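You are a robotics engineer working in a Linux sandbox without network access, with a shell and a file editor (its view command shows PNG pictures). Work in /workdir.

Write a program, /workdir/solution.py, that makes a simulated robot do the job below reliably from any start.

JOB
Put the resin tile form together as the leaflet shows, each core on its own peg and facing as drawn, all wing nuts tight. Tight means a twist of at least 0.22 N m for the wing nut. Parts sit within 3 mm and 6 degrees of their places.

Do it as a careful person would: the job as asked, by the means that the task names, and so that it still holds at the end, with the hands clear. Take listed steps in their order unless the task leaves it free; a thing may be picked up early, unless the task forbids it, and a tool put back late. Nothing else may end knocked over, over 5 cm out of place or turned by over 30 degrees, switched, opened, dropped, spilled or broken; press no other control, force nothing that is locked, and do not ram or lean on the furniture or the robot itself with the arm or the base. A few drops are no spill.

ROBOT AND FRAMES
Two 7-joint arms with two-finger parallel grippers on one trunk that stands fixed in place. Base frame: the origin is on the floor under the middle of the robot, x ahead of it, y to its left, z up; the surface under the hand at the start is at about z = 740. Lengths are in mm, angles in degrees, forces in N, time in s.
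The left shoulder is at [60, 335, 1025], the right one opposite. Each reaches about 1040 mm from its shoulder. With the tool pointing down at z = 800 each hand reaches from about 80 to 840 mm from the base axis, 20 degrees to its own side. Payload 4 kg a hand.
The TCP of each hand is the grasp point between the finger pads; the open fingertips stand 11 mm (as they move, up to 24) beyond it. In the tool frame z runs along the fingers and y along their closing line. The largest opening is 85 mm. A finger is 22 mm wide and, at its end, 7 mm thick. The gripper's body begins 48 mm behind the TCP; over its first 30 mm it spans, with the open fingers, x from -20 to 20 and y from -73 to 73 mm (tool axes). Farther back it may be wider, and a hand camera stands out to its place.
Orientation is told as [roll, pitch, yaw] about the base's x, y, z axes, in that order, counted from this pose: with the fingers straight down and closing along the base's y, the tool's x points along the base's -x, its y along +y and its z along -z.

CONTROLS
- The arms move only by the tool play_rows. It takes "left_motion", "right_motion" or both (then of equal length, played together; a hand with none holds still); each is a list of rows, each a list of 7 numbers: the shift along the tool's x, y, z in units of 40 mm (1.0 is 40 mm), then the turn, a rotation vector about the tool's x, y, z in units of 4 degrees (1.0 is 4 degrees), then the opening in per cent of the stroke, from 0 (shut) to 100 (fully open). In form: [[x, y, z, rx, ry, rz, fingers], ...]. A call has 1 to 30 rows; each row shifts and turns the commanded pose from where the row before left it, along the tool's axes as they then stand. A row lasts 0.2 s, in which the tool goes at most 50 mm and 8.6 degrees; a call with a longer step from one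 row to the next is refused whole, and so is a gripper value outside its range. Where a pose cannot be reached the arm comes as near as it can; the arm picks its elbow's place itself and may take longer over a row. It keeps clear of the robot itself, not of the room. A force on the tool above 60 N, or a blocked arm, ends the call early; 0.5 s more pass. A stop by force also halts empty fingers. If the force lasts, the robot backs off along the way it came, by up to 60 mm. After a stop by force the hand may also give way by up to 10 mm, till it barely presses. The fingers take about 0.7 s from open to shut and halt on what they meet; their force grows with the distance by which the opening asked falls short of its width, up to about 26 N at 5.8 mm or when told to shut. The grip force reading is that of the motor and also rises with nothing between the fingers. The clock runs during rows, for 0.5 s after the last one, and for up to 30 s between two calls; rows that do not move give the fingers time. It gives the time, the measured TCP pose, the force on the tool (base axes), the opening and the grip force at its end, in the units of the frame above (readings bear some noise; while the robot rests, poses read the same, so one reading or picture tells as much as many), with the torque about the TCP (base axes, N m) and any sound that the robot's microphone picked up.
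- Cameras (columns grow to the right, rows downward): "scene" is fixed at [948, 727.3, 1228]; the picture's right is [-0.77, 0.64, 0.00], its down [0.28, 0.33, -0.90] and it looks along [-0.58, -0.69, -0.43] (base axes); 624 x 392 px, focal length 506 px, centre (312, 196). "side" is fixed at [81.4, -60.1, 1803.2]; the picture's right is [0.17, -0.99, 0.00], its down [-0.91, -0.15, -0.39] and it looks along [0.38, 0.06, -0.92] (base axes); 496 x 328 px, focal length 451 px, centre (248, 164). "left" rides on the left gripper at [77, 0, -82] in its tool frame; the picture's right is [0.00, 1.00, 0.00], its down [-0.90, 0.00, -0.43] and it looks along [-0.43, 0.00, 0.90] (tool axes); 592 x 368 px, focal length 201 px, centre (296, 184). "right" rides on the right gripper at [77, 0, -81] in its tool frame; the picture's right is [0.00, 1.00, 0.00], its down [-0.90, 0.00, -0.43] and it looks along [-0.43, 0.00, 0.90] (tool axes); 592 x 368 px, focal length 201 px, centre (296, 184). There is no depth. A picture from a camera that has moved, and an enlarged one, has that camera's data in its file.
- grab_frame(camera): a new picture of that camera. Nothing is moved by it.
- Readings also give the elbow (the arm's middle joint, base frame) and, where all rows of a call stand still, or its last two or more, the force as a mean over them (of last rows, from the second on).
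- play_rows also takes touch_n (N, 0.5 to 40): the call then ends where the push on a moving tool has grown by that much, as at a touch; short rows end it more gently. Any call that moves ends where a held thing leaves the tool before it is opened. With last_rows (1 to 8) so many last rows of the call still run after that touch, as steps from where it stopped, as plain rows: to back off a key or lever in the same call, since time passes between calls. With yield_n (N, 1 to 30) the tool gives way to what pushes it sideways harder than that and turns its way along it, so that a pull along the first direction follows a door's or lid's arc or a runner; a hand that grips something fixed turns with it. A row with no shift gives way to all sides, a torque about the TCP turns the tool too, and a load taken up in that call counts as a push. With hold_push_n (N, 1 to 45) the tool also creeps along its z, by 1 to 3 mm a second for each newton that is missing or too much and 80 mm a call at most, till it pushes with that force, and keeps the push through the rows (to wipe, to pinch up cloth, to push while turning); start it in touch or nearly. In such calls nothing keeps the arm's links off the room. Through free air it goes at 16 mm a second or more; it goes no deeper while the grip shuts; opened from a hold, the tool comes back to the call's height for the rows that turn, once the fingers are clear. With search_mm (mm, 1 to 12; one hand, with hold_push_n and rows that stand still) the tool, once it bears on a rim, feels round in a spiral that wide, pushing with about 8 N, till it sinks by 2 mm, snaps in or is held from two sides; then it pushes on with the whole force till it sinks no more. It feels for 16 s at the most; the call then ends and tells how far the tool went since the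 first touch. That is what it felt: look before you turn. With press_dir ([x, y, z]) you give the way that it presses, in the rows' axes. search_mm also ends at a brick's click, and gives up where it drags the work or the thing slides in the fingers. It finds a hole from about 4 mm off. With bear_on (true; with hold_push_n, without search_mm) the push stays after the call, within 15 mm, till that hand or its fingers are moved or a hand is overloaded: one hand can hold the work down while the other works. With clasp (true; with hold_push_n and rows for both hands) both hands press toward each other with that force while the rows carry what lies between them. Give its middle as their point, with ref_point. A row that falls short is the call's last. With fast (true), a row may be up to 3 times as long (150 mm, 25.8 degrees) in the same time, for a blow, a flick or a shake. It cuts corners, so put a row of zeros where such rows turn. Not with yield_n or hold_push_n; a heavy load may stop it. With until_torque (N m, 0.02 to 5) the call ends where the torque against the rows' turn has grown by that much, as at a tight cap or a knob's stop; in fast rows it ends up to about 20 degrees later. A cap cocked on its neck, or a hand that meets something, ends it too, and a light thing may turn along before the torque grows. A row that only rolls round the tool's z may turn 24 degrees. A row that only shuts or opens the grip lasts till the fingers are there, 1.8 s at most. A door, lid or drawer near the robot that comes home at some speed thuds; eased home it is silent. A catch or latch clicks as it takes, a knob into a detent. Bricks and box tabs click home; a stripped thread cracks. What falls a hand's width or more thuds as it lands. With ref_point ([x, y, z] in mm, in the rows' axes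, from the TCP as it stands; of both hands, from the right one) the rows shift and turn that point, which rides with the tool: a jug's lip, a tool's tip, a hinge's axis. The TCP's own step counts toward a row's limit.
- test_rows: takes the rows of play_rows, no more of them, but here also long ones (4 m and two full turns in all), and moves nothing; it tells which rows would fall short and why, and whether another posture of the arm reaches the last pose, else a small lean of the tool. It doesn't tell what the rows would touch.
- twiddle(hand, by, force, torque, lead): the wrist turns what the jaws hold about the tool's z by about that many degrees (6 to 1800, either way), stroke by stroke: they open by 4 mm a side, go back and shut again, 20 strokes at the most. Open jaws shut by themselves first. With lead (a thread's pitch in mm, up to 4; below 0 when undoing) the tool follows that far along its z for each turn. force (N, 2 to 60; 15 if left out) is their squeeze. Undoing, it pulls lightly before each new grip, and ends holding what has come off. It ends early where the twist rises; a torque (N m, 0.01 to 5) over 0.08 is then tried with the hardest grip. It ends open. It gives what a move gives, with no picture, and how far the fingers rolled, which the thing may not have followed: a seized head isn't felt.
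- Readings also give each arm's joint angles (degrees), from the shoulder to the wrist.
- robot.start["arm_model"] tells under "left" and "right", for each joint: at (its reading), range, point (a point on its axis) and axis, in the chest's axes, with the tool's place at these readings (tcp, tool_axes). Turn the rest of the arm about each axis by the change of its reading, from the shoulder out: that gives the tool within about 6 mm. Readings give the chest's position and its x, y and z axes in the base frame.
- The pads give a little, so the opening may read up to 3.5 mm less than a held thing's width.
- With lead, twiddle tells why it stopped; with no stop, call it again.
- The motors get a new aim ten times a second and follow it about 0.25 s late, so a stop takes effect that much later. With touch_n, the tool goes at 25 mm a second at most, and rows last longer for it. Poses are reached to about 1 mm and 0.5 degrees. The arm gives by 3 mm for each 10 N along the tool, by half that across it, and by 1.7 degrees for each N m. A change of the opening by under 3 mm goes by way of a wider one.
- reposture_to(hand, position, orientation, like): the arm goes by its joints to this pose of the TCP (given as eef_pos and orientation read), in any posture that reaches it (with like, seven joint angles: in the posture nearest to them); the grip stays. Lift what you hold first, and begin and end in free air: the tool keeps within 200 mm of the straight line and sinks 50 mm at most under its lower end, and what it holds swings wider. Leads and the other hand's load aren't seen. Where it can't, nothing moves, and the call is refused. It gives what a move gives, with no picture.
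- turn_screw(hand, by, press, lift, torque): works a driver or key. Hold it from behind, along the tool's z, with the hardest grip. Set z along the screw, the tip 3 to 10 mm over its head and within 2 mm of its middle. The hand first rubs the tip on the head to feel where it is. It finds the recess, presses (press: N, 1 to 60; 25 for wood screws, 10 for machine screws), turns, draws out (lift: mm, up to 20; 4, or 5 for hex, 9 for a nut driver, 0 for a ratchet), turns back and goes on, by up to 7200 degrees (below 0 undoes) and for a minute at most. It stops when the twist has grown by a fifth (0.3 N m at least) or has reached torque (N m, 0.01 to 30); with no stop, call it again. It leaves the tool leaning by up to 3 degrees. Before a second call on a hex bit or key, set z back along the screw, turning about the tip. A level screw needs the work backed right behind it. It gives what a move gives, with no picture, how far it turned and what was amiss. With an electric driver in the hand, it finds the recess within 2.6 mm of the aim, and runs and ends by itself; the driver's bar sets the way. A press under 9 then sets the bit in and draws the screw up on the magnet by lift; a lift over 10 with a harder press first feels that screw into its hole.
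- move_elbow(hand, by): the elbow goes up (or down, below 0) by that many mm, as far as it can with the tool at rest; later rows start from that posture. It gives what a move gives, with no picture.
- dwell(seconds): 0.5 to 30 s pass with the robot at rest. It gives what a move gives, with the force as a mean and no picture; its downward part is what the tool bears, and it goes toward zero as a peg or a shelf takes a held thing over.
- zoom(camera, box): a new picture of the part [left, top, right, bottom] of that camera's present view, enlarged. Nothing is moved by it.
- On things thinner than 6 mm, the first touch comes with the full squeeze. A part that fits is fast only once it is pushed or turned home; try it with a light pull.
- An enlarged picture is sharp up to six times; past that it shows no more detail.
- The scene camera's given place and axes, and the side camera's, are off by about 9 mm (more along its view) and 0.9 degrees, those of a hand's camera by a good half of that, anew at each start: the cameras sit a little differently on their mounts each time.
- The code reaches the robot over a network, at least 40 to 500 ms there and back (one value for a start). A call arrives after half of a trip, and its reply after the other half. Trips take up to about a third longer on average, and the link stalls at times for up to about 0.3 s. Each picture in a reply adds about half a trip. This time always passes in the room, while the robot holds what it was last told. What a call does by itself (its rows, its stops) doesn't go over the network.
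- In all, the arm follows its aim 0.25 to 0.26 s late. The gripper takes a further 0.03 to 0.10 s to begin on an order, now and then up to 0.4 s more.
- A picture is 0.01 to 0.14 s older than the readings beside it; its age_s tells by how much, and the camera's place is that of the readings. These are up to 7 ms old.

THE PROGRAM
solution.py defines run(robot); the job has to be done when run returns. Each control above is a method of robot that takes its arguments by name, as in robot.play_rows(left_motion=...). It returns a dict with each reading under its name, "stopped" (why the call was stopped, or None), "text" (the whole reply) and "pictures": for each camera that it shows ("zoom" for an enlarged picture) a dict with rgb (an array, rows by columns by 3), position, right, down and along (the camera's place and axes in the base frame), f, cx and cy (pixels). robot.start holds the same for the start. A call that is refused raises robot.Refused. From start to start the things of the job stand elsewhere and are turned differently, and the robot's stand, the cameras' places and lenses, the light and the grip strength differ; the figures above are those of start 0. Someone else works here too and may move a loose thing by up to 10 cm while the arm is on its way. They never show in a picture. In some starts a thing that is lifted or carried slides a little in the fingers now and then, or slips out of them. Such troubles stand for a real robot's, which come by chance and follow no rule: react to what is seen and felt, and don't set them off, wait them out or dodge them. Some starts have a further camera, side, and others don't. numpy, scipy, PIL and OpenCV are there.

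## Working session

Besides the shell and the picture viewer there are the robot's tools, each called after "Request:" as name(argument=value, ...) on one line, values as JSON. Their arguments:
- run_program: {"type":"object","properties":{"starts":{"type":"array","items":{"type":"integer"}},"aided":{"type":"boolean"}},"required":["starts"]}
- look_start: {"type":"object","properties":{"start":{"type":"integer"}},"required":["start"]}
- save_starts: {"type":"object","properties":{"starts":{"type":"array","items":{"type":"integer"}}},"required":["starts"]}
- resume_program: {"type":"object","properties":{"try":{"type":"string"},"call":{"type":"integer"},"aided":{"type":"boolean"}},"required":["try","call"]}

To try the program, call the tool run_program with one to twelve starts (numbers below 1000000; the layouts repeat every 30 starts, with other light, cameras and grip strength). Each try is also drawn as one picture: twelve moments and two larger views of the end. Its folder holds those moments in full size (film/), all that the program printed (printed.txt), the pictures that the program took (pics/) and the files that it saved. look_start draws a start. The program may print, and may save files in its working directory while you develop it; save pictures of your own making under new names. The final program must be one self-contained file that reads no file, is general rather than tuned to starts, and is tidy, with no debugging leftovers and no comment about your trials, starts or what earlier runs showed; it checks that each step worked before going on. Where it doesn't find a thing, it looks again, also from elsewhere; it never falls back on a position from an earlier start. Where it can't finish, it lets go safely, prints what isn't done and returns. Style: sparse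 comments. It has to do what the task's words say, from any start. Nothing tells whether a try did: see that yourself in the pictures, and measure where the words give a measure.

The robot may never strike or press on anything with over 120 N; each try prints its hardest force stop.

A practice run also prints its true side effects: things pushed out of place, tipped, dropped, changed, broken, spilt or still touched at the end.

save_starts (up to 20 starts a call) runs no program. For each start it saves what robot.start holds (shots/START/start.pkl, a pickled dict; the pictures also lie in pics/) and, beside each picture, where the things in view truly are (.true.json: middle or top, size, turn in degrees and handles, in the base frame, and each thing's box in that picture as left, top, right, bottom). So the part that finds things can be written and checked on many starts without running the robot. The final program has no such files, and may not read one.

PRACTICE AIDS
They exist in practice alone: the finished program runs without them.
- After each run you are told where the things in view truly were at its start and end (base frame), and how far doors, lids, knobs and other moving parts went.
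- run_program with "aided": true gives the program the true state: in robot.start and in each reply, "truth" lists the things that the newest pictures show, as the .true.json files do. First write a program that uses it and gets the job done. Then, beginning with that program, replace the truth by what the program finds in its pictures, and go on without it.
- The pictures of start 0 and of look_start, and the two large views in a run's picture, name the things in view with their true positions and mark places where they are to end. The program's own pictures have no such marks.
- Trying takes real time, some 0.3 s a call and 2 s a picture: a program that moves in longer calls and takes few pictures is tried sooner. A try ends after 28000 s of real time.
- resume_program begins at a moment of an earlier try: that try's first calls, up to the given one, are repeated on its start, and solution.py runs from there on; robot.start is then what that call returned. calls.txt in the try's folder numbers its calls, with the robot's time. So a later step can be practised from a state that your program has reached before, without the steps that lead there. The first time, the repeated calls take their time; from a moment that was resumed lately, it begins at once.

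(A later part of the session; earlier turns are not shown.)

Request:
run_program(starts=[0,1,2,4,8,10,11,12,14,15,17,19], aided=true)

```text
start 0: the program ran to its end; ended at 122 s after 126 calls; force stops 0; side effects: none; picture: runs/012_start0/film.png
truly, at the start (base frame, mm): floor liner middle [442.0, 315.0, 766.0], turned 0.0 degrees; grooved wall middle [442.0, 195.0, 772.0], turned 0.0 degrees; clamp bar middle [354.0, 425.0, 758.0], turned 61.0 degrees; grooved wall middle [442.0, 247.0, 772.0], turned 0.0 degrees; clamp bar middle [620.0, 294.0, 745.0], turned 6.0 degrees; divider middle [537.0, -205.0, 768.0], turned -90.0 degrees; divider middle [537.0, -247.0, 768.0], turned -90.0 degrees; divider middle [537.0, -289.0, 768.0], turned -90.0 degrees; divider middle [537.0, -331.0, 768.0], turned -90.0 degrees; divider middle [537.0, -373.0, 768.0], turned -90.0 degrees; red triangle core middle [424.0, -456.0, 760.0], turned 162.0 degrees; green round core middle [590.0, 37.0, 775.0], turned -147.0 degrees; yellow diamond core middle [620.0, -302.0, 760.0], turned 128.0 degrees; blue cross core middle [306.0, -271.0, 775.0], turned -19.0 degrees; wing nut middle [325.0, -457.0, 749.0], turned -52.0 degrees; wing nut middle [525.0, -439.0, 746.0], turned -152.0 degrees
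truly, at the end (base frame, mm): floor liner middle [442.0, 315.0, 766.0], turned 0.0 degrees; grooved wall middle [442.0, 195.0, 772.0], turned 0.0 degrees; clamp bar middle [354.0, 425.0, 758.0], turned 61.0 degrees; grooved wall middle [442.0, 247.0, 772.0], turned 0.0 degrees; clamp bar middle [620.0, 294.0, 745.0], turned 6.0 degrees; divider middle [537.0, -205.0, 768.0], turned -90.0 degrees; divider middle [537.0, -247.0, 768.0], turned -90.0 degrees; divider middle [537.0, -289.0, 768.0], turned -90.0 degrees; divider middle [537.0, -331.0, 768.0], turned -90.0 degrees; divider middle [537.0, -373.0, 768.0], turned -90.0 degrees; red triangle core middle [424.0, -456.0, 760.0], turned 162.0 degrees; green round core middle [590.0, 37.0, 775.0], turned -147.0 degrees; yellow diamond core middle [620.0, -302.0, 760.0], turned 128.0 degrees; blue cross core middle [306.0, -271.0, 775.0], turned -19.0 degrees; wing nut middle [325.0, -457.0, 749.0], turned -52.0 degrees; wing nut middle [525.0, -439.0, 746.0], turned -152.0 degrees
41 139.2778515815735

start 1: the program ran to its end; ended at 126 s after 123 calls; force stops 0; side effects: none; picture: runs/012_start1/film.png
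truly, at the start (base frame, mm): floor liner middle [592.0, 365.0, 766.0], turned 0.0 degrees; grooved wall middle [644.0, 527.0, 757.0], turned 170.0 degrees; clamp bar middle [464.0, 133.0, 760.0], turned -109.0 degrees; grooved wall middle [705.0, 298.0, 772.0], turned -7.0 degrees; clamp bar middle [695.0, 242.0, 760.0], turned 99.0 degrees; divider middle [687.0, -155.0, 768.0], turned -90.0 degrees; divider middle [687.0, -197.0, 768.0], turned -90.0 degrees; divider middle [687.0, -239.0, 768.0], turned -90.0 degrees; divider middle [687.0, -281.0, 768.0], turned -90.0 degrees; divider middle [687.0, -323.0, 768.0], turned -90.0 degrees; red triangle core middle [449.0, -96.0, 775.0], turned -122.0 degrees; green round core middle [493.0, -144.0, 775.0], turned -156.0 degrees; yellow diamond core middle [418.0, -394.0, 760.0], turned -61.0 degrees; blue cross core middle [436.0, -259.0, 775.0], turned -147.0 degrees; wing nut middle [495.0, -415.0, 749.0], turned -95.0 degrees; wing nut middle [618.0, -239.0, 764.0], turned -155.0 degrees
truly, at the end (base frame, mm): floor liner middle [592.0, 365.0, 766.0], turned 0.0 degrees; grooved wall middle [644.0, 527.0, 757.0], turned 170.0 degrees; clamp bar middle [464.0, 133.0, 760.0], turned -109.0 degrees; grooved wall middle [705.0, 298.0, 772.0], turned -7.0 degrees; clamp bar middle [695.0, 242.0, 760.0], turned 99.0 degrees; divider middle [687.0, -155.0, 768.0], turned -90.0 degrees; divider middle [687.0, -197.0, 768.0], turned -90.0 degrees; divider middle [687.0, -239.0, 768.0], turned -90.0 degrees; divider middle [687.0, -281.0, 768.0], turned -90.0 degrees; divider middle [687.0, -323.0, 768.0], turned -90.0 degrees; red triangle core middle [449.0, -96.0, 775.0], turned -122.0 degrees; green round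 core middle [493.0, -144.0, 775.0], turned -156.0 degrees; yellow diamond core middle [418.0, -394.0, 760.0], turned -61.0 degrees; blue cross core middle [436.0, -259.0, 775.0], turned -147.0 degrees; wing nut middle [495.0, -415.0, 749.0], turned -95.0 degrees; wing nut middle [618.0, -239.0, 764.0], turned -155.0 degrees
no view left [612.  50. 770.] 0
40 137.47710132598877

start 2: the program ran to its end; ended at 143 s after 123 calls; force stops 0; side effects: none; picture: runs/012_start2/film.png
truly, at the start (base frame, mm): floor liner middle [492.0, 365.0, 766.0], turned 0.0 degrees; grooved wall middle [492.0, 245.0, 772.0], turned 0.0 degrees; clamp bar middle [486.0, 473.0, 759.0], turned -159.0 degrees; grooved wall middle [379.0, 73.0, 772.0], turned -81.0 degrees; clamp bar middle [610.0, 525.0, 745.0], turned 49.0 degrees; divider middle [587.0, -155.0, 768.0], turned -90.0 degrees; divider middle [587.0, -197.0, 768.0], turned -90.0 degrees; divider middle [587.0, -239.0, 768.0], turned -90.0 degrees; divider middle [587.0, -281.0, 768.0], turned -90.0 degrees; divider middle [587.0, -323.0, 768.0], turned -90.0 degrees; red triangle core middle [627.0, -27.0, 775.0], turned 39.0 degrees; green round core middle [356.0, -119.0, 775.0], turned 179.0 degrees; yellow diamond core middle [424.0, -245.0, 775.0], turned -166.0 degrees; blue cross core middle [350.0, -369.0, 775.0], turned 144.0 degrees; wing nut middle [315.0, -228.0, 746.0], turned 105.0 degrees; wing nut middle [458.0, -439.0, 749.0], turned 98.0 degrees
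truly, at the end (base frame, mm): floor liner middle [492.0, 365.0, 766.0], turned 0.0 degrees; grooved wall middle [492.0, 245.0, 772.0], turned 0.0 degrees; clamp bar middle [486.0, 473.0, 759.0], turned -159.0 degrees; grooved wall middle [379.0, 73.0, 772.0], turned -81.0 degrees; clamp bar middle [610.0, 525.0, 745.0], turned 49.0 degrees; divider middle [587.0, -155.0, 768.0], turned -90.0 degrees; divider middle [587.0, -197.0, 768.0], turned -90.0 degrees; divider middle [587.0, -239.0, 768.0], turned -90.0 degrees; divider middle [587.0, -281.0, 768.0], turned -90.0 degrees; divider middle [587.0, -323.0, 768.0], turned -90.0 degrees; red triangle core middle [627.0, -27.0, 775.0], turned 39.0 degrees; green round core middle [356.0, -119.0, 775.0], turned 179.0 degrees; yellow diamond core middle [424.0, -245.0, 775.0], turned -166.0 degrees; blue cross core middle [350.0, -369.0, 775.0], turned 144.0 degrees; wing nut middle [315.0, -228.0, 746.0], turned 105.0 degrees; wing nut middle [458.0, -439.0, 749.0], turned 98.0 degrees
no view left [512.  50. 770.] 0
40 147.72103238105774

start 4: the program ran to its end; ended at 111 s after 126 calls; force stops 0; side effects: none; picture: runs/012_start4/film.png
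truly, at the start (base frame, mm): floor liner middle [492.0, 315.0, 766.0], turned 0.0 degrees; grooved wall middle [492.0, 195.0, 772.0], turned 0.0 degrees; clamp bar middle [478.0, 455.0, 754.0], turned -14.0 degrees; grooved wall middle [492.0, 247.0, 772.0], turned 0.0 degrees; clamp bar middle [668.0, 335.0, 745.0], turned 5.0 degrees; divider middle [587.0, -205.0, 768.0], turned -90.0 degrees; divider middle [587.0, -247.0, 768.0], turned -90.0 degrees; divider middle [587.0, -289.0, 768.0], turned -90.0 degrees; divider middle [587.0, -331.0, 768.0], turned -90.0 degrees; divider middle [587.0, -373.0, 768.0], turned -90.0 degrees; red triangle core middle [600.0, -131.0, 775.0], turned 165.0 degrees; green round core middle [681.0, -460.0, 753.0], turned -179.0 degrees; yellow diamond core middle [315.0, -385.0, 760.0], turned 58.0 degrees; blue cross core middle [355.0, -479.0, 760.0], turned -174.0 degrees; wing nut middle [471.0, -271.0, 764.0], turned 155.0 degrees; wing nut middle [602.0, -53.0, 764.0], turned 126.0 degrees
truly, at the end (base frame, mm): floor liner middle [492.0, 315.0, 766.0], turned 0.0 degrees; grooved wall middle [492.0, 195.0, 772.0], turned 0.0 degrees; clamp bar middle [478.0, 455.0, 754.0], turned -14.0 degrees; grooved wall middle [492.0, 247.0, 772.0], turned 0.0 degrees; clamp bar middle [668.0, 335.0, 745.0], turned 5.0 degrees; divider middle [587.0, -205.0, 768.0], turned -90.0 degrees; divider middle [587.0, -247.0, 768.0], turned -90.0 degrees; divider middle [587.0, -289.0, 768.0], turned -90.0 degrees; divider middle [587.0, -331.0, 768.0], turned -90.0 degrees; divider middle [587.0, -373.0, 768.0], turned -90.0 degrees; red triangle core middle [600.0, -131.0, 775.0], turned 165.0 degrees; green round core middle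 [681.0, -460.0, 753.0], turned -179.0 degrees; yellow diamond core middle [315.0, -385.0, 760.0], turned 58.0 degrees; blue cross core middle [355.0, -479.0, 760.0], turned -174.0 degrees; wing nut middle [471.0, -271.0, 764.0], turned 155.0 degrees; wing nut middle [602.0, -53.0, 764.0], turned 126.0 degrees
41 134.45142674446106

start 8: the program ran to its end; ended at 112 s after 123 calls; force stops 0; side effects: none; picture: runs/012_start8/film.png
truly, at the start (base frame, mm): floor liner middle [542.0, 365.0, 766.0], turned 0.0 degrees; grooved wall middle [542.0, 245.0, 772.0], turned 0.0 degrees; clamp bar middle [437.0, 514.0, 745.0], turned 75.0 degrees; grooved wall middle [542.0, 297.0, 772.0], turned 0.0 degrees; clamp bar middle [535.0, 455.0, 760.0], turned -23.0 degrees; divider middle [637.0, -155.0, 768.0], turned -90.0 degrees; divider middle [637.0, -197.0, 768.0], turned -90.0 degrees; divider middle [637.0, -239.0, 768.0], turned -90.0 degrees; divider middle [637.0, -281.0, 768.0], turned -90.0 degrees; divider middle [637.0, -323.0, 768.0], turned -90.0 degrees; red triangle core middle [658.0, -15.0, 775.0], turned -157.0 degrees; green round core middle [407.0, 50.0, 775.0], turned -170.0 degrees; yellow diamond core middle [671.0, -401.0, 760.0], turned -159.0 degrees; blue cross core middle [376.0, -400.0, 760.0], turned 120.0 degrees; wing nut middle [719.0, -358.0, 746.0], turned -112.0 degrees; wing nut middle [411.0, -201.0, 764.0], turned 149.0 degrees
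truly, at the end (base frame, mm): floor liner middle [542.0, 365.0, 766.0], turned 0.0 degrees; grooved wall middle [542.0, 245.0, 772.0], turned 0.0 degrees; clamp bar middle [437.0, 514.0, 745.0], turned 75.0 degrees; grooved wall middle [542.0, 297.0, 772.0], turned 0.0 degrees; clamp bar middle [535.0, 455.0, 760.0], turned -23.0 degrees; divider middle [637.0, -155.0, 768.0], turned -90.0 degrees; divider middle [637.0, -197.0, 768.0], turned -90.0 degrees; divider middle [637.0, -239.0, 768.0], turned -90.0 degrees; divider middle [637.0, -281.0, 768.0], turned -90.0 degrees; divider middle [637.0, -323.0, 768.0], turned -90.0 degrees; red triangle core middle [658.0, -15.0, 775.0], turned -157.0 degrees; green round core middle [407.0, 50.0, 775.0], turned -170.0 degrees; yellow diamond core middle [671.0, -401.0, 760.0], turned -159.0 degrees; blue cross core middle [376.0, -400.0, 760.0], turned 120.0 degrees; wing nut middle [719.0, -358.0, 746.0], turned -112.0 degrees; wing nut middle [411.0, -201.0, 764.0], turned 149.0 degrees
no view left [562.  50. 770.] 0
40 133.71302366256714

start 10: the program ran to its end; ended at 133 s after 123 calls; force stops 0; side effects: none; picture: runs/012_start10/film.png
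truly, at the start (base frame, mm): floor liner middle [492.0, 365.0, 766.0], turned 0.0 degrees; grooved wall middle [338.0, -7.0, 772.0], turned -77.0 degrees; clamp bar middle [511.0, 489.0, 756.0], turned -146.0 degrees; grooved wall middle [664.0, 123.0, 757.0], turned -92.0 degrees; clamp bar middle [678.0, 360.0, 755.0], turned -70.0 degrees; divider middle [587.0, -155.0, 768.0], turned -90.0 degrees; divider middle [587.0, -197.0, 768.0], turned -90.0 degrees; divider middle [587.0, -239.0, 768.0], turned -90.0 degrees; divider middle [587.0, -281.0, 768.0], turned -90.0 degrees; divider middle [587.0, -323.0, 768.0], turned -90.0 degrees; red triangle core middle [449.0, -352.0, 775.0], turned 9.0 degrees; green round core middle [519.0, -400.0, 760.0], turned 144.0 degrees; yellow diamond core middle [356.0, -233.0, 775.0], turned 33.0 degrees; blue cross core middle [694.0, -250.0, 754.0], turned 179.0 degrees; wing nut middle [677.0, -91.0, 746.0], turned 80.0 degrees; wing nut middle [339.0, -278.0, 764.0], turned -163.0 degrees
truly, at the end (base frame, mm): floor liner middle [492.0, 365.0, 766.0], turned 0.0 degrees; grooved wall middle [338.0, -7.0, 772.0], turned -77.0 degrees; clamp bar middle [511.0, 489.0, 756.0], turned -146.0 degrees; grooved wall middle [664.0, 123.0, 757.0], turned -92.0 degrees; clamp bar middle [678.0, 360.0, 755.0], turned -70.0 degrees; divider middle [587.0, -155.0, 768.0], turned -90.0 degrees; divider middle [587.0, -197.0, 768.0], turned -90.0 degrees; divider middle [587.0, -239.0, 768.0], turned -90.0 degrees; divider middle [587.0, -281.0, 768.0], turned -90.0 degrees; divider middle [587.0, -323.0, 768.0], turned -90.0 degrees; red triangle core middle [449.0, -352.0, 775.0], turned 9.0 degrees; green round core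 middle [519.0, -400.0, 760.0], turned 144.0 degrees; yellow diamond core middle [356.0, -233.0, 775.0], turned 33.0 degrees; blue cross core middle [694.0, -250.0, 754.0], turned 179.0 degrees; wing nut middle [677.0, -91.0, 746.0], turned 80.0 degrees; wing nut middle [339.0, -278.0, 764.0], turned -163.0 degrees
no view left [512.  50. 770.] 0
40 141.97174835205078

start 11: the program ran to its end; ended at 115 s after 120 calls; force stops 0; side effects: none; picture: runs/012_start11/film.png
truly, at the start (base frame, mm): floor liner middle [592.0, 265.0, 766.0], turned 0.0 degrees; grooved wall middle [499.0, -16.0, 772.0], turned -87.0 degrees; clamp bar middle [639.0, 396.0, 755.0], turned 179.0 degrees; grooved wall middle [777.0, 95.0, 748.0], turned -92.0 degrees; clamp bar middle [506.0, 416.0, 745.0], turned 135.0 degrees; divider middle [687.0, -255.0, 768.0], turned -90.0 degrees; divider middle [687.0, -297.0, 768.0], turned -90.0 degrees; divider middle [687.0, -339.0, 768.0], turned -90.0 degrees; divider middle [687.0, -381.0, 768.0], turned -90.0 degrees; divider middle [687.0, -423.0, 768.0], turned -90.0 degrees; red triangle core middle [491.0, -194.0, 775.0], turned 45.0 degrees; green round core middle [561.0, -342.0, 775.0], turned 81.0 degrees; yellow diamond core middle [726.0, -501.0, 751.0], turned 178.0 degrees; blue cross core middle [790.0, -153.0, 755.0], turned 110.0 degrees; wing nut middle [647.0, -515.0, 749.0], turned -128.0 degrees; wing nut middle [764.0, -303.0, 749.0], turned 53.0 degrees
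truly, at the end (base frame, mm): floor liner middle [592.0, 265.0, 766.0], turned 0.0 degrees; grooved wall middle [499.0, -16.0, 772.0], turned -87.0 degrees; clamp bar middle [639.0, 396.0, 755.0], turned 179.0 degrees; grooved wall middle [777.0, 95.0, 748.0], turned -92.0 degrees; clamp bar middle [506.0, 416.0, 745.0], turned 135.0 degrees; divider middle [687.0, -255.0, 768.0], turned -90.0 degrees; divider middle [687.0, -297.0, 768.0], turned -90.0 degrees; divider middle [687.0, -339.0, 768.0], turned -90.0 degrees; divider middle [687.0, -381.0, 768.0], turned -90.0 degrees; divider middle [687.0, -423.0, 768.0], turned -90.0 degrees; red triangle core middle [491.0, -194.0, 775.0], turned 45.0 degrees; green round core middle [561.0, -342.0, 775.0], turned 81.0 degrees; yellow diamond core middle [726.0, -501.0, 751.0], turned 178.0 degrees; blue cross core middle [790.0, -153.0, 755.0], turned 110.0 degrees; wing nut middle [647.0, -515.0, 749.0], turned -128.0 degrees; wing nut middle [764.0, -303.0, 749.0], turned 53.0 degrees
no view left [612. -50. 770.] 0
no view left [777.  95. 748.] 0
39 133.94433116912842

start 12: the program ran to its end; ended at 102 s after 120 calls; force stops 0; side effects: none; picture: runs/012_start12/film.png
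truly, at the start (base frame, mm): floor liner middle [542.0, 315.0, 766.0], turned 0.0 degrees; grooved wall middle [736.0, 186.0, 756.0], turned 99.0 degrees; clamp bar middle [445.0, 462.0, 745.0], turned -108.0 degrees; grooved wall middle [540.0, 247.0, 772.0], turned 0.0 degrees; clamp bar middle [679.0, 405.0, 760.0], turned -59.0 degrees; divider middle [637.0, -205.0, 768.0], turned -90.0 degrees; divider middle [637.0, -247.0, 768.0], turned -90.0 degrees; divider middle [637.0, -289.0, 768.0], turned -90.0 degrees; divider middle [637.0, -331.0, 768.0], turned -90.0 degrees; divider middle [637.0, -373.0, 768.0], turned -90.0 degrees; red triangle core middle [403.0, -275.0, 775.0], turned 49.0 degrees; green round core middle [721.0, -321.0, 760.0], turned 112.0 degrees; yellow diamond core middle [435.0, -490.0, 760.0], turned 110.0 degrees; blue cross core middle [502.0, -483.0, 760.0], turned -103.0 degrees; wing nut middle [441.0, -50.0, 764.0], turned -21.0 degrees; wing nut middle [694.0, -139.0, 764.0], turned -4.0 degrees
truly, at the end (base frame, mm): floor liner middle [542.0, 315.0, 766.0], turned 0.0 degrees; grooved wall middle [736.0, 186.0, 756.0], turned 99.0 degrees; clamp bar middle [445.0, 462.0, 745.0], turned -108.0 degrees; grooved wall middle [540.0, 247.0, 772.0], turned 0.0 degrees; clamp bar middle [679.0, 405.0, 760.0], turned -59.0 degrees; divider middle [637.0, -205.0, 768.0], turned -90.0 degrees; divider middle [637.0, -247.0, 768.0], turned -90.0 degrees; divider middle [637.0, -289.0, 768.0], turned -90.0 degrees; divider middle [637.0, -331.0, 768.0], turned -90.0 degrees; divider middle [637.0, -373.0, 768.0], turned -90.0 degrees; red triangle core middle [403.0, -275.0, 775.0], turned 49.0 degrees; green round core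 middle [721.0, -321.0, 760.0], turned 112.0 degrees; yellow diamond core middle [435.0, -490.0, 760.0], turned 110.0 degrees; blue cross core middle [502.0, -483.0, 760.0], turned -103.0 degrees; wing nut middle [441.0, -50.0, 764.0], turned -21.0 degrees; wing nut middle [694.0, -139.0, 764.0], turned -4.0 degrees
no view left [562.   0. 770.] 0
no view left [736. 186. 756.] 0
39 124.0343406200409

start 14: the program ran to its end; ended at 119 s after 120 calls; force stops 0; side effects: none; picture: runs/012_start14/film.png
truly, at the start (base frame, mm): floor liner middle [592.0, 365.0, 766.0], turned 0.0 degrees; grooved wall middle [592.0, 245.0, 772.0], turned 0.0 degrees; clamp bar middle [452.0, 421.0, 760.0], turned 87.0 degrees; grooved wall middle [633.0, 518.0, 757.0], turned 8.0 degrees; clamp bar middle [783.0, 400.0, 745.0], turned -3.0 degrees; divider middle [687.0, -155.0, 768.0], turned -90.0 degrees; divider middle [687.0, -197.0, 768.0], turned -90.0 degrees; divider middle [687.0, -239.0, 768.0], turned -90.0 degrees; divider middle [687.0, -281.0, 768.0], turned -90.0 degrees; divider middle [687.0, -323.0, 768.0], turned -90.0 degrees; red triangle core middle [574.0, -362.0, 775.0], turned 162.0 degrees; green round core middle [524.0, -54.0, 775.0], turned 173.0 degrees; yellow diamond core middle [622.0, -412.0, 751.0], turned 149.0 degrees; blue cross core middle [457.0, -412.0, 760.0], turned -142.0 degrees; wing nut middle [718.0, 7.0, 764.0], turned 98.0 degrees; wing nut middle [438.0, -72.0, 764.0], turned -165.0 degrees
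truly, at the end (base frame, mm): floor liner middle [592.0, 365.0, 766.0], turned 0.0 degrees; grooved wall middle [592.0, 245.0, 772.0], turned 0.0 degrees; clamp bar middle [452.0, 421.0, 760.0], turned 87.0 degrees; grooved wall middle [633.0, 518.0, 757.0], turned 8.0 degrees; clamp bar middle [783.0, 400.0, 745.0], turned -3.0 degrees; divider middle [687.0, -155.0, 768.0], turned -90.0 degrees; divider middle [687.0, -197.0, 768.0], turned -90.0 degrees; divider middle [687.0, -239.0, 768.0], turned -90.0 degrees; divider middle [687.0, -281.0, 768.0], turned -90.0 degrees; divider middle [687.0, -323.0, 768.0], turned -90.0 degrees; red triangle core middle [574.0, -362.0, 775.0], turned 162.0 degrees; green round core middle [524.0, -54.0, 775.0], turned 173.0 degrees; yellow diamond core middle [622.0, -412.0, 751.0], turned 149.0 degrees; blue cross core middle [457.0, -412.0, 760.0], turned -142.0 degrees; wing nut middle [718.0, 7.0, 764.0], turned 98.0 degrees; wing nut middle [438.0, -72.0, 764.0], turned -165.0 degrees
no view left [612.  50. 770.] 0
no view left [783. 400. 745.] 0
39 136.95515370368958

start 15: the program ran to its end; ended at 130 s after 126 calls; force stops 0; side effects: none; picture: runs/012_start15/film.png
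truly, at the start (base frame, mm): floor liner middle [592.0, 215.0, 766.0], turned 0.0 degrees; grooved wall middle [562.0, 141.0, 772.0], turned 0.0 degrees; clamp bar middle [479.0, 305.0, 760.0], turned 155.0 degrees; grooved wall middle [681.0, 369.0, 757.0], turned 18.0 degrees; clamp bar middle [773.0, 233.0, 752.0], turned 14.0 degrees; divider middle [687.0, -305.0, 768.0], turned -90.0 degrees; divider middle [687.0, -347.0, 768.0], turned -90.0 degrees; divider middle [687.0, -389.0, 768.0], turned -90.0 degrees; divider middle [687.0, -431.0, 768.0], turned -90.0 degrees; divider middle [687.0, -473.0, 768.0], turned -90.0 degrees; red triangle core middle [555.0, -558.0, 752.0], turned -46.0 degrees; green round core middle [767.0, -161.0, 760.0], turned 143.0 degrees; yellow diamond core middle [456.0, -398.0, 775.0], turned 21.0 degrees; blue cross core middle [465.0, -585.0, 760.0], turned -59.0 degrees; wing nut middle [658.0, -280.0, 764.0], turned 179.0 degrees; wing nut middle [775.0, -484.0, 749.0], turned 79.0 degrees
truly, at the end (base frame, mm): floor liner middle [592.0, 215.0, 766.0], turned 0.0 degrees; grooved wall middle [562.0, 141.0, 772.0], turned 0.0 degrees; clamp bar middle [479.0, 305.0, 760.0], turned 155.0 degrees; grooved wall middle [681.0, 369.0, 757.0], turned 18.0 degrees; clamp bar middle [773.0, 233.0, 752.0], turned 14.0 degrees; divider middle [687.0, -305.0, 768.0], turned -90.0 degrees; divider middle [687.0, -347.0, 768.0], turned -90.0 degrees; divider middle [687.0, -389.0, 768.0], turned -90.0 degrees; divider middle [687.0, -431.0, 768.0], turned -90.0 degrees; divider middle [687.0, -473.0, 768.0], turned -90.0 degrees; red triangle core middle [555.0, -558.0, 752.0], turned -46.0 degrees; green round core middle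 [767.0, -161.0, 760.0], turned 143.0 degrees; yellow diamond core middle [456.0, -398.0, 775.0], turned 21.0 degrees; blue cross core middle [465.0, -585.0, 760.0], turned -59.0 degrees; wing nut middle [658.0, -280.0, 764.0], turned 179.0 degrees; wing nut middle [775.0, -484.0, 749.0], turned 79.0 degrees
41 143.34369254112244

start 17: the program ran to its end; ended at 127 s after 126 calls; force stops 0; side effects: none; picture: runs/012_start17/film.png
truly, at the start (base frame, mm): floor liner middle [492.0, 315.0, 766.0], turned 0.0 degrees; grooved wall middle [492.0, 195.0, 772.0], turned 0.0 degrees; clamp bar middle [324.0, 253.0, 756.0], turned -16.0 degrees; grooved wall middle [492.0, 247.0, 772.0], turned 0.0 degrees; clamp bar middle [411.0, 477.0, 745.0], turned -64.0 degrees; divider middle [587.0, -205.0, 768.0], turned -90.0 degrees; divider middle [587.0, -247.0, 768.0], turned -90.0 degrees; divider middle [587.0, -289.0, 768.0], turned -90.0 degrees; divider middle [587.0, -331.0, 768.0], turned -90.0 degrees; divider middle [587.0, -373.0, 768.0], turned -90.0 degrees; red triangle core middle [357.0, -343.0, 775.0], turned -80.0 degrees; green round core middle [393.0, 96.0, 775.0], turned -1.0 degrees; yellow diamond core middle [336.0, -250.0, 775.0], turned -15.0 degrees; blue cross core middle [688.0, -150.0, 755.0], turned 100.0 degrees; wing nut middle [333.0, -83.0, 764.0], turned 9.0 degrees; wing nut middle [316.0, 49.0, 749.0], turned 58.0 degrees
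truly, at the end (base frame, mm): floor liner middle [492.0, 315.0, 766.0], turned 0.0 degrees; grooved wall middle [492.0, 195.0, 772.0], turned 0.0 degrees; clamp bar middle [324.0, 253.0, 756.0], turned -16.0 degrees; grooved wall middle [492.0, 247.0, 772.0], turned 0.0 degrees; clamp bar middle [411.0, 477.0, 745.0], turned -64.0 degrees; divider middle [587.0, -205.0, 768.0], turned -90.0 degrees; divider middle [587.0, -247.0, 768.0], turned -90.0 degrees; divider middle [587.0, -289.0, 768.0], turned -90.0 degrees; divider middle [587.0, -331.0, 768.0], turned -90.0 degrees; divider middle [587.0, -373.0, 768.0], turned -90.0 degrees; red triangle core middle [357.0, -343.0, 775.0], turned -80.0 degrees; green round core middle [393.0, 96.0, 775.0], turned -1.0 degrees; yellow diamond core middle [336.0, -250.0, 775.0], turned -15.0 degrees; blue cross core middle [688.0, -150.0, 755.0], turned 100.0 degrees; wing nut middle [333.0, -83.0, 764.0], turned 9.0 degrees; wing nut middle [316.0, 49.0, 749.0], turned 58.0 degrees
41 148.01643133163452

start 19: the program ran to its end; ended at 108 s after 123 calls; force stops 0; side effects: none; picture: runs/012_start19/film.png
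truly, at the start (base frame, mm): floor liner middle [492.0, 415.0, 766.0], turned 0.0 degrees; grooved wall middle [492.0, 295.0, 772.0], turned 0.0 degrees; clamp bar middle [370.0, 552.0, 753.0], turned 59.0 degrees; grooved wall middle [512.0, 328.0, 772.0], turned 179.0 degrees; clamp bar middle [612.0, 533.0, 756.0], turned -119.0 degrees; divider middle [587.0, -105.0, 768.0], turned -90.0 degrees; divider middle [587.0, -147.0, 768.0], turned -90.0 degrees; divider middle [587.0, -189.0, 768.0], turned -90.0 degrees; divider middle [587.0, -231.0, 768.0], turned -90.0 degrees; divider middle [587.0, -273.0, 768.0], turned -90.0 degrees; red triangle core middle [690.0, -310.0, 752.0], turned -179.0 degrees; green round core middle [313.0, 111.0, 760.0], turned -26.0 degrees; yellow diamond core middle [369.0, -187.0, 775.0], turned 42.0 degrees; blue cross core middle [349.0, -43.0, 775.0], turned -148.0 degrees; wing nut middle [414.0, 169.0, 764.0], turned -36.0 degrees; wing nut middle [380.0, -370.0, 749.0], turned -16.0 degrees
truly, at the end (base frame, mm): floor liner middle [492.0, 415.0, 766.0], turned 0.0 degrees; grooved wall middle [492.0, 295.0, 772.0], turned 0.0 degrees; clamp bar middle [370.0, 552.0, 753.0], turned 59.0 degrees; grooved wall middle [512.0, 328.0, 772.0], turned 179.0 degrees; clamp bar middle [612.0, 533.0, 756.0], turned -119.0 degrees; divider middle [587.0, -105.0, 768.0], turned -90.0 degrees; divider middle [587.0, -147.0, 768.0], turned -90.0 degrees; divider middle [587.0, -189.0, 768.0], turned -90.0 degrees; divider middle [587.0, -231.0, 768.0], turned -90.0 degrees; divider middle [587.0, -273.0, 768.0], turned -90.0 degrees; red triangle core middle [690.0, -310.0, 752.0], turned -179.0 degrees; green round core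 middle [313.0, 111.0, 760.0], turned -26.0 degrees; yellow diamond core middle [369.0, -187.0, 775.0], turned 42.0 degrees; blue cross core middle [349.0, -43.0, 775.0], turned -148.0 degrees; wing nut middle [414.0, 169.0, 764.0], turned -36.0 degrees; wing nut middle [380.0, -370.0, 749.0], turned -16.0 degrees
no view left [512. 100. 770.] 0
40 134.11143922805786
```

```bash
cd /workdir && ls -la runs/012_start0 && python3 -c "
import pickle
d=pickle.load(open('runs/012_start12/data.pkl','rb'))
for t in d['truth']: print(t)
for i,(tag,v) in enumerate(d['views']): print(i,tag if isinstance(tag,str) else tag[0],v['hand'],round(v['f']),[round(x) for x in v['position']],[round(x,2) for x in v['along']])
print(d['start'].keys())
"; cat tmp/mm.py
```

```text
total 30372
drwxr-xr-x  4 agent agent     4096 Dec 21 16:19 .
drwxr-xr-x 24 agent agent     4096 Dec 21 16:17 ..
-rw-r--r--  1 agent agent     2352 Jan  1  1970 calls.txt
-rw-r--r--  1 agent agent 29350818 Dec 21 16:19 data.pkl
drwxr-xr-x  2 agent agent     4096 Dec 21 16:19 film
-rw-r--r--  1 agent agent  1710154 Jan  1  1970 film.png
drwxr-xr-x  2 agent agent     4096 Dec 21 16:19 pics
-rw-r--r--  1 agent agent       21 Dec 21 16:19 printed.txt
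-rw-r--r--  1 agent agent    11203 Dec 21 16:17 solution.py
{'name': 'floor liner', 'centre': [542.0, 315.0, 766.0], 'size': [212.0, 54.0, 8.0], 'yaw': 0.0, 'tilt': 0, 'foot_top_z': [762.0, 770.0]}
{'name': 'grooved wall', 'centre': [736.0, 186.0, 756.0], 'size': [260.0, 16.0, 34.0], 'yaw': 99.0, 'tilt': 59, 'foot_top_z': [740.0, 771.0]}
{'name': 'clamp bar', 'centre': [445.0, 462.0, 745.0], 'size': [22.0, 100.0, 10.0], 'yaw': -108.0, 'tilt': 0, 'foot_top_z': [740.0, 750.0]}
{'name': 'grooved wall', 'centre': [540.0, 247.0, 772.0], 'size': [260.0, 16.0, 34.0], 'yaw': 0.0, 'tilt': 0, 'foot_top_z': [755.0, 789.0]}
{'name': 'clamp bar', 'centre': [679.0, 405.0, 760.0], 'size': [22.0, 100.0, 10.0], 'yaw': -59.0, 'tilt': 0, 'foot_top_z': [755.0, 765.0]}
{'name': 'divider', 'centre': [637.0, -205.0, 768.0], 'size': [6.0, 64.0, 26.0], 'yaw': -90.0, 'tilt': 0, 'foot_top_z': [755.0, 781.0]}
{'name': 'divider', 'centre': [637.0, -247.0, 768.0], 'size': [6.0, 64.0, 26.0], 'yaw': -90.0, 'tilt': 0, 'foot_top_z': [755.0, 781.0]}
{'name': 'divider', 'centre': [637.0, -289.0, 768.0], 'size': [6.0, 64.0, 26.0], 'yaw': -90.0, 'tilt': 0, 'foot_top_z': [755.0, 781.0]}
{'name': 'divider', 'centre': [637.0, -331.0, 768.0], 'size': [6.0, 64.0, 26.0], 'yaw': -90.0, 'tilt': 0, 'foot_top_z': [755.0, 781.0]}
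{'name': 'divider', 'centre': [637.0, -373.0, 768.0], 'size': [6.0, 64.0, 26.0], 'yaw': -90.0, 'tilt': 0, 'foot_top_z': [755.0, 781.0]}
{'name': 'red triangle core', 'centre': [403.0, -275.0, 775.0], 'size': [24.0, 27.0, 40.0], 'yaw': 49.0, 'tilt': 0, 'foot_top_z': [755.0, 795.0]}
{'name': 'green round core', 'centre': [721.0, -321.0, 760.0], 'size': [26.0, 26.0, 40.0], 'yaw': 112.0, 'tilt': 0, 'foot_top_z': [740.0, 780.0]}
{'name': 'yellow diamond core', 'centre': [435.0, -490.0, 760.0], 'size': [31.0, 31.0, 40.0], 'yaw': 110.0, 'tilt': 0, 'foot_top_z': [740.0, 780.0]}
{'name': 'blue cross core', 'centre': [502.0, -483.0, 760.0], 'size': [28.0, 28.0, 40.0], 'yaw': -103.0, 'tilt': 0, 'foot_top_z': [740.0, 780.0]}
{'name': 'wing nut', 'centre': [441.0, -50.0, 764.0], 'size': [34.0, 14.0, 18.0], 'yaw': -21.0, 'tilt': 0, 'foot_top_z': [755.0, 773.0]}
{'name': 'wing nut', 'centre': [694.0, -139.0, 764.0], 'size': [34.0, 14.0, 18.0], 'yaw': -4.0, 'tilt': 0, 'foot_top_z': [755.0, 773.0]}
0 over left 349 [499, 0, 1144] [np.float64(0.43), np.float64(-0.0), np.float64(-0.9)]
1 cal left 417 [481, 54, 1012] [np.float64(0.56), np.float64(-0.09), np.float64(-0.83)]
2 cal left 394 [586, 73, 1016] [np.float64(-0.34), np.float64(-0.46), np.float64(-0.82)]
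3 cal left 472 [501, 40, 1019] [np.float64(-0.01), np.float64(-0.31), np.float64(-0.95)]
4 survey left 420 [525, -2, 1124] [np.float64(0.27), np.float64(0.24), np.float64(-0.93)]
5 survey left 473 [518, 225, 1197] [np.float64(0.0), np.float64(0.43), np.float64(-0.9)]
6 survey left 476 [515, 450, 1199] [np.float64(0.0), np.float64(0.43), np.float64(-0.9)]
7 leaflet left 365 [571, -3, 1203] [np.float64(0.84), np.float64(-0.06), np.float64(-0.54)]
8 floor liner left 592 [544, 214, 1015] [np.float64(0.0), np.float64(0.43), np.float64(-0.9)]
9 floor liner left 599 [543, 415, 1017] [np.float64(0.0), np.float64(-0.44), np.float64(-0.9)]
10 grooved wall left 414 [637, 168, 1006] [np.float64(-0.09), np.float64(-0.18), np.float64(-0.98)]
11 clamp bar left 466 [468, 530, 929] [np.float64(-0.58), np.float64(-0.29), np.float64(-0.77)]
12 clamp bar left 506 [420, 376, 969] [np.float64(-0.37), np.float64(0.22), np.float64(-0.9)]
13 grooved wall left 500 [540, 145, 1024] [np.float64(-0.11), np.float64(0.41), np.float64(-0.91)]
14 grooved wall left 498 [542, 348, 1023] [np.float64(-0.11), np.float64(-0.41), np.float64(-0.9)]
15 clamp bar left 480 [643, 469, 946] [np.float64(-0.34), np.float64(-0.44), np.float64(-0.83)]
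16 clamp bar left 485 [725, 325, 983] [np.float64(-0.38), np.float64(-0.21), np.float64(-0.9)]
17 over right 341 [503, -1, 1139] [np.float64(0.43), np.float64(-0.01), np.float64(-0.9)]
18 cal right 415 [481, -52, 1012] [np.float64(0.56), np.float64(0.08), np.float64(-0.83)]
19 cal right 355 [516, -132, 1048] [np.float64(0.17), np.float64(0.08), np.float64(-0.98)]
20 cal right 439 [500, 47, 1020] [np.float64(-0.17), np.float64(-0.19), np.float64(-0.97)]
21 cal right 468 [500, -43, 1017] [np.float64(-0.02), np.float64(0.31), np.float64(-0.95)]
22 survey right 392 [525, -112, 1123] [np.float64(0.3), np.float64(-0.3), np.float64(-0.91)]
23 survey right 473 [517, -330, 1197] [np.float64(0.0), np.float64(-0.44), np.float64(-0.9)]
24 survey right 473 [519, -481, 1197] [np.float64(-0.0), np.float64(-0.43), np.float64(-0.9)]
25 divider right 552 [638, -407, 955] [np.float64(-0.43), np.float64(0.0), np.float64(-0.9)]
26 divider right 734 [637, -258, 953] [np.float64(-0.3), np.float64(-0.3), np.float64(-0.9)]
27 red triangle core right 632 [414, -351, 961] [np.float64(-0.42), np.float64(-0.11), np.float64(-0.9)]
28 red triangle core right 858 [392, -204, 960] [np.float64(-0.11), np.float64(-0.42), np.float64(-0.9)]
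29 green round core right 653 [721, -395, 947] [np.float64(-0.59), np.float64(0.21), np.float64(-0.78)]
30 green round core right 756 [720, -249, 946] [np.float64(-0.59), np.float64(-0.22), np.float64(-0.78)]
31 yellow diamond core right 690 [398, -574, 983] [np.float64(-0.41), np.float64(0.11), np.float64(-0.91)]
32 yellow diamond core right 747 [465, -423, 946] [np.float64(-0.58), np.float64(-0.12), np.float64(-0.8)]
33 blue cross core right 612 [477, -555, 946] [np.float64(-0.51), np.float64(0.37), np.float64(-0.78)]
34 blue cross core right 646 [524, -415, 946] [np.float64(-0.62), np.float64(-0.04), np.float64(-0.78)]
35 wing nut right 1033 [495, -124, 986] [np.float64(-0.21), np.float64(-0.38), np.float64(-0.9)]
36 wing nut right 864 [398, 9, 949] [np.float64(-0.07), np.float64(-0.55), np.float64(-0.83)]
37 wing nut right 749 [715, -213, 951] [np.float64(-0.62), np.float64(0.05), np.float64(-0.78)]
38 wing nut right 699 [673, -69, 949] [np.float64(-0.52), np.float64(-0.37), np.float64(-0.77)]
dict_keys(['stopped', 'text', 't', 'left_eef_pos', 'left_orientation', 'left_ft_force', 'left_wrist_torque', 'left_grip_width', 'left_gripper_force', 'left_joint angles', 'left_elbow', 'right_eef_pos', 'right_orientation', 'right_ft_force', 'right_wrist_torque', 'right_grip_width', 'right_gripper_force', 'right_joint angles', 'right_elbow', 'chest position', 'chest axes', 'truth', 'pictures', 'arm_model'])
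import sys,cv2,numpy as np,os
# usage: mm.py out cols scale rot files...
out,cols,sc,rot=sys.argv[1],int(sys.argv[2]),float(sys.argv[3]),int(sys.argv[4])
ims=[]
for f in sys.argv[5:]:
    im=cv2.imread(f)
    if rot: im=im[::-1,::-1].copy()
    if ims: im=cv2.resize(im,ims[0].shape[1::-1],interpolation=cv2.INTER_CUBIC if sc>1 else cv2.INTER_AREA)
    else: im=cv2.resize(im,None,fx=sc,fy=sc,interpolation=cv2.INTER_CUBIC if sc>1 else cv2.INTER_AREA)
    p=f.split('/')
    lab=os.path.basename(f)[:-4]
    if p[0]=='runs': lab=p[1].split('_')[-1][5:]+':'+lab
    cv2.putText(im,lab,(3,14),0,0.45,(0,0,0),3);cv2.putText(im,lab,(3,14),0,0.45,(0,255,255),1)
    ims.append(im)
while len(ims)%cols: ims.append(np.zeros_like(ims[0]))
cv2.imwrite(out,np.vstack([np.hstack(ims[i:i+cols]) for i in range(0,len(ims),cols)]))
```

```bash
cd /workdir && cat > tmp/dm.py <<'E'
import sys,pickle,cv2,numpy as np,glob
def load(s): return pickle.load(open(sorted(glob.glob(f'/workdir/runs/01[1-9]_start{s}/data.pkl'))[-1],'rb'))
def mont(ims,cols,out,sc=1,labs=None):
    ims=[cv2.resize(np.ascontiguousarray(i),(int(592*sc),int(368*sc)),interpolation=cv2.INTER_AREA if sc<1 else cv2.INTER_CUBIC) for i in ims]
    for k,i in enumerate(ims):
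        if labs: cv2.putText(i,str(labs[k]),(3,14),0,0.45,(0,0,0),3);cv2.putText(i,str(labs[k]),(3,14),0,0.45,(255,255,0),1)
    while len(ims)%cols: ims.append(np.zeros_like(ims[0]))
    cv2.imwrite(out,np.vstack([np.hstack(ims[i:i+cols]) for i in range(0,len(ims),cols)])[...,::-1])
if __name__=='__main__':
    ims=[];labs=[]
    for a in sys.argv[3:]:
        s,ii=a.split(':'); d=load(s)
        for i in ii.split(','):
            for k,(tag,v) in enumerate(d['views']):
                if str(k)==i or (tag if isinstance(tag,str) else tag[0].split()[-1])==i: ims.append(v['rgb']);labs.append(f'{s}:{k}')
    mont(ims,int(sys.argv[1]),'/workdir/tmp/a.png',float(sys.argv[2]),labs)
E
python3 tmp/dm.py 3 1 12:0,1,7,4,5,6,22,23,24
```

```text
(no output)
```

View /workdir/tmp/a.png

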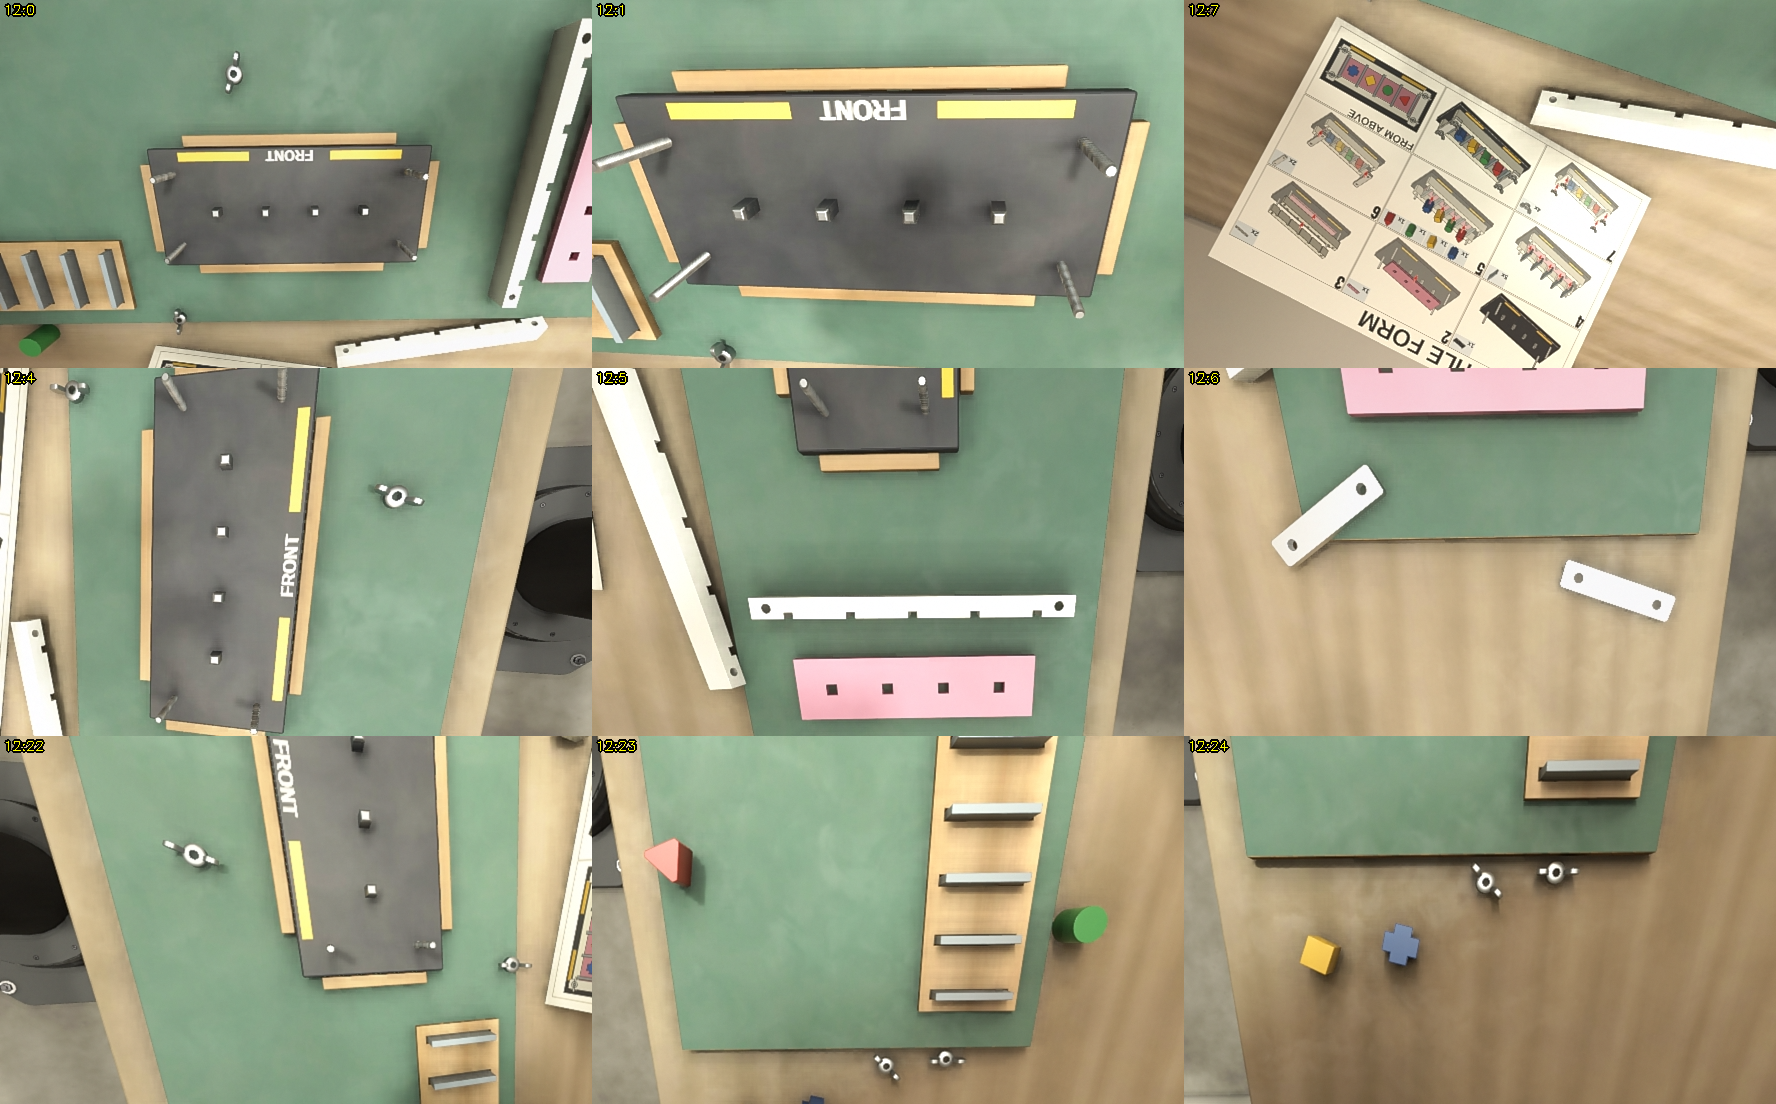

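```bash
cd /workdir && python3 tmp/dm.py 5 0.62 0:nut,bar 2:nut 10:nut,bar 15:bar,27,28 11:wall,31,32,33,34 4:29,30 19:wall
```

```text
(no output)
```

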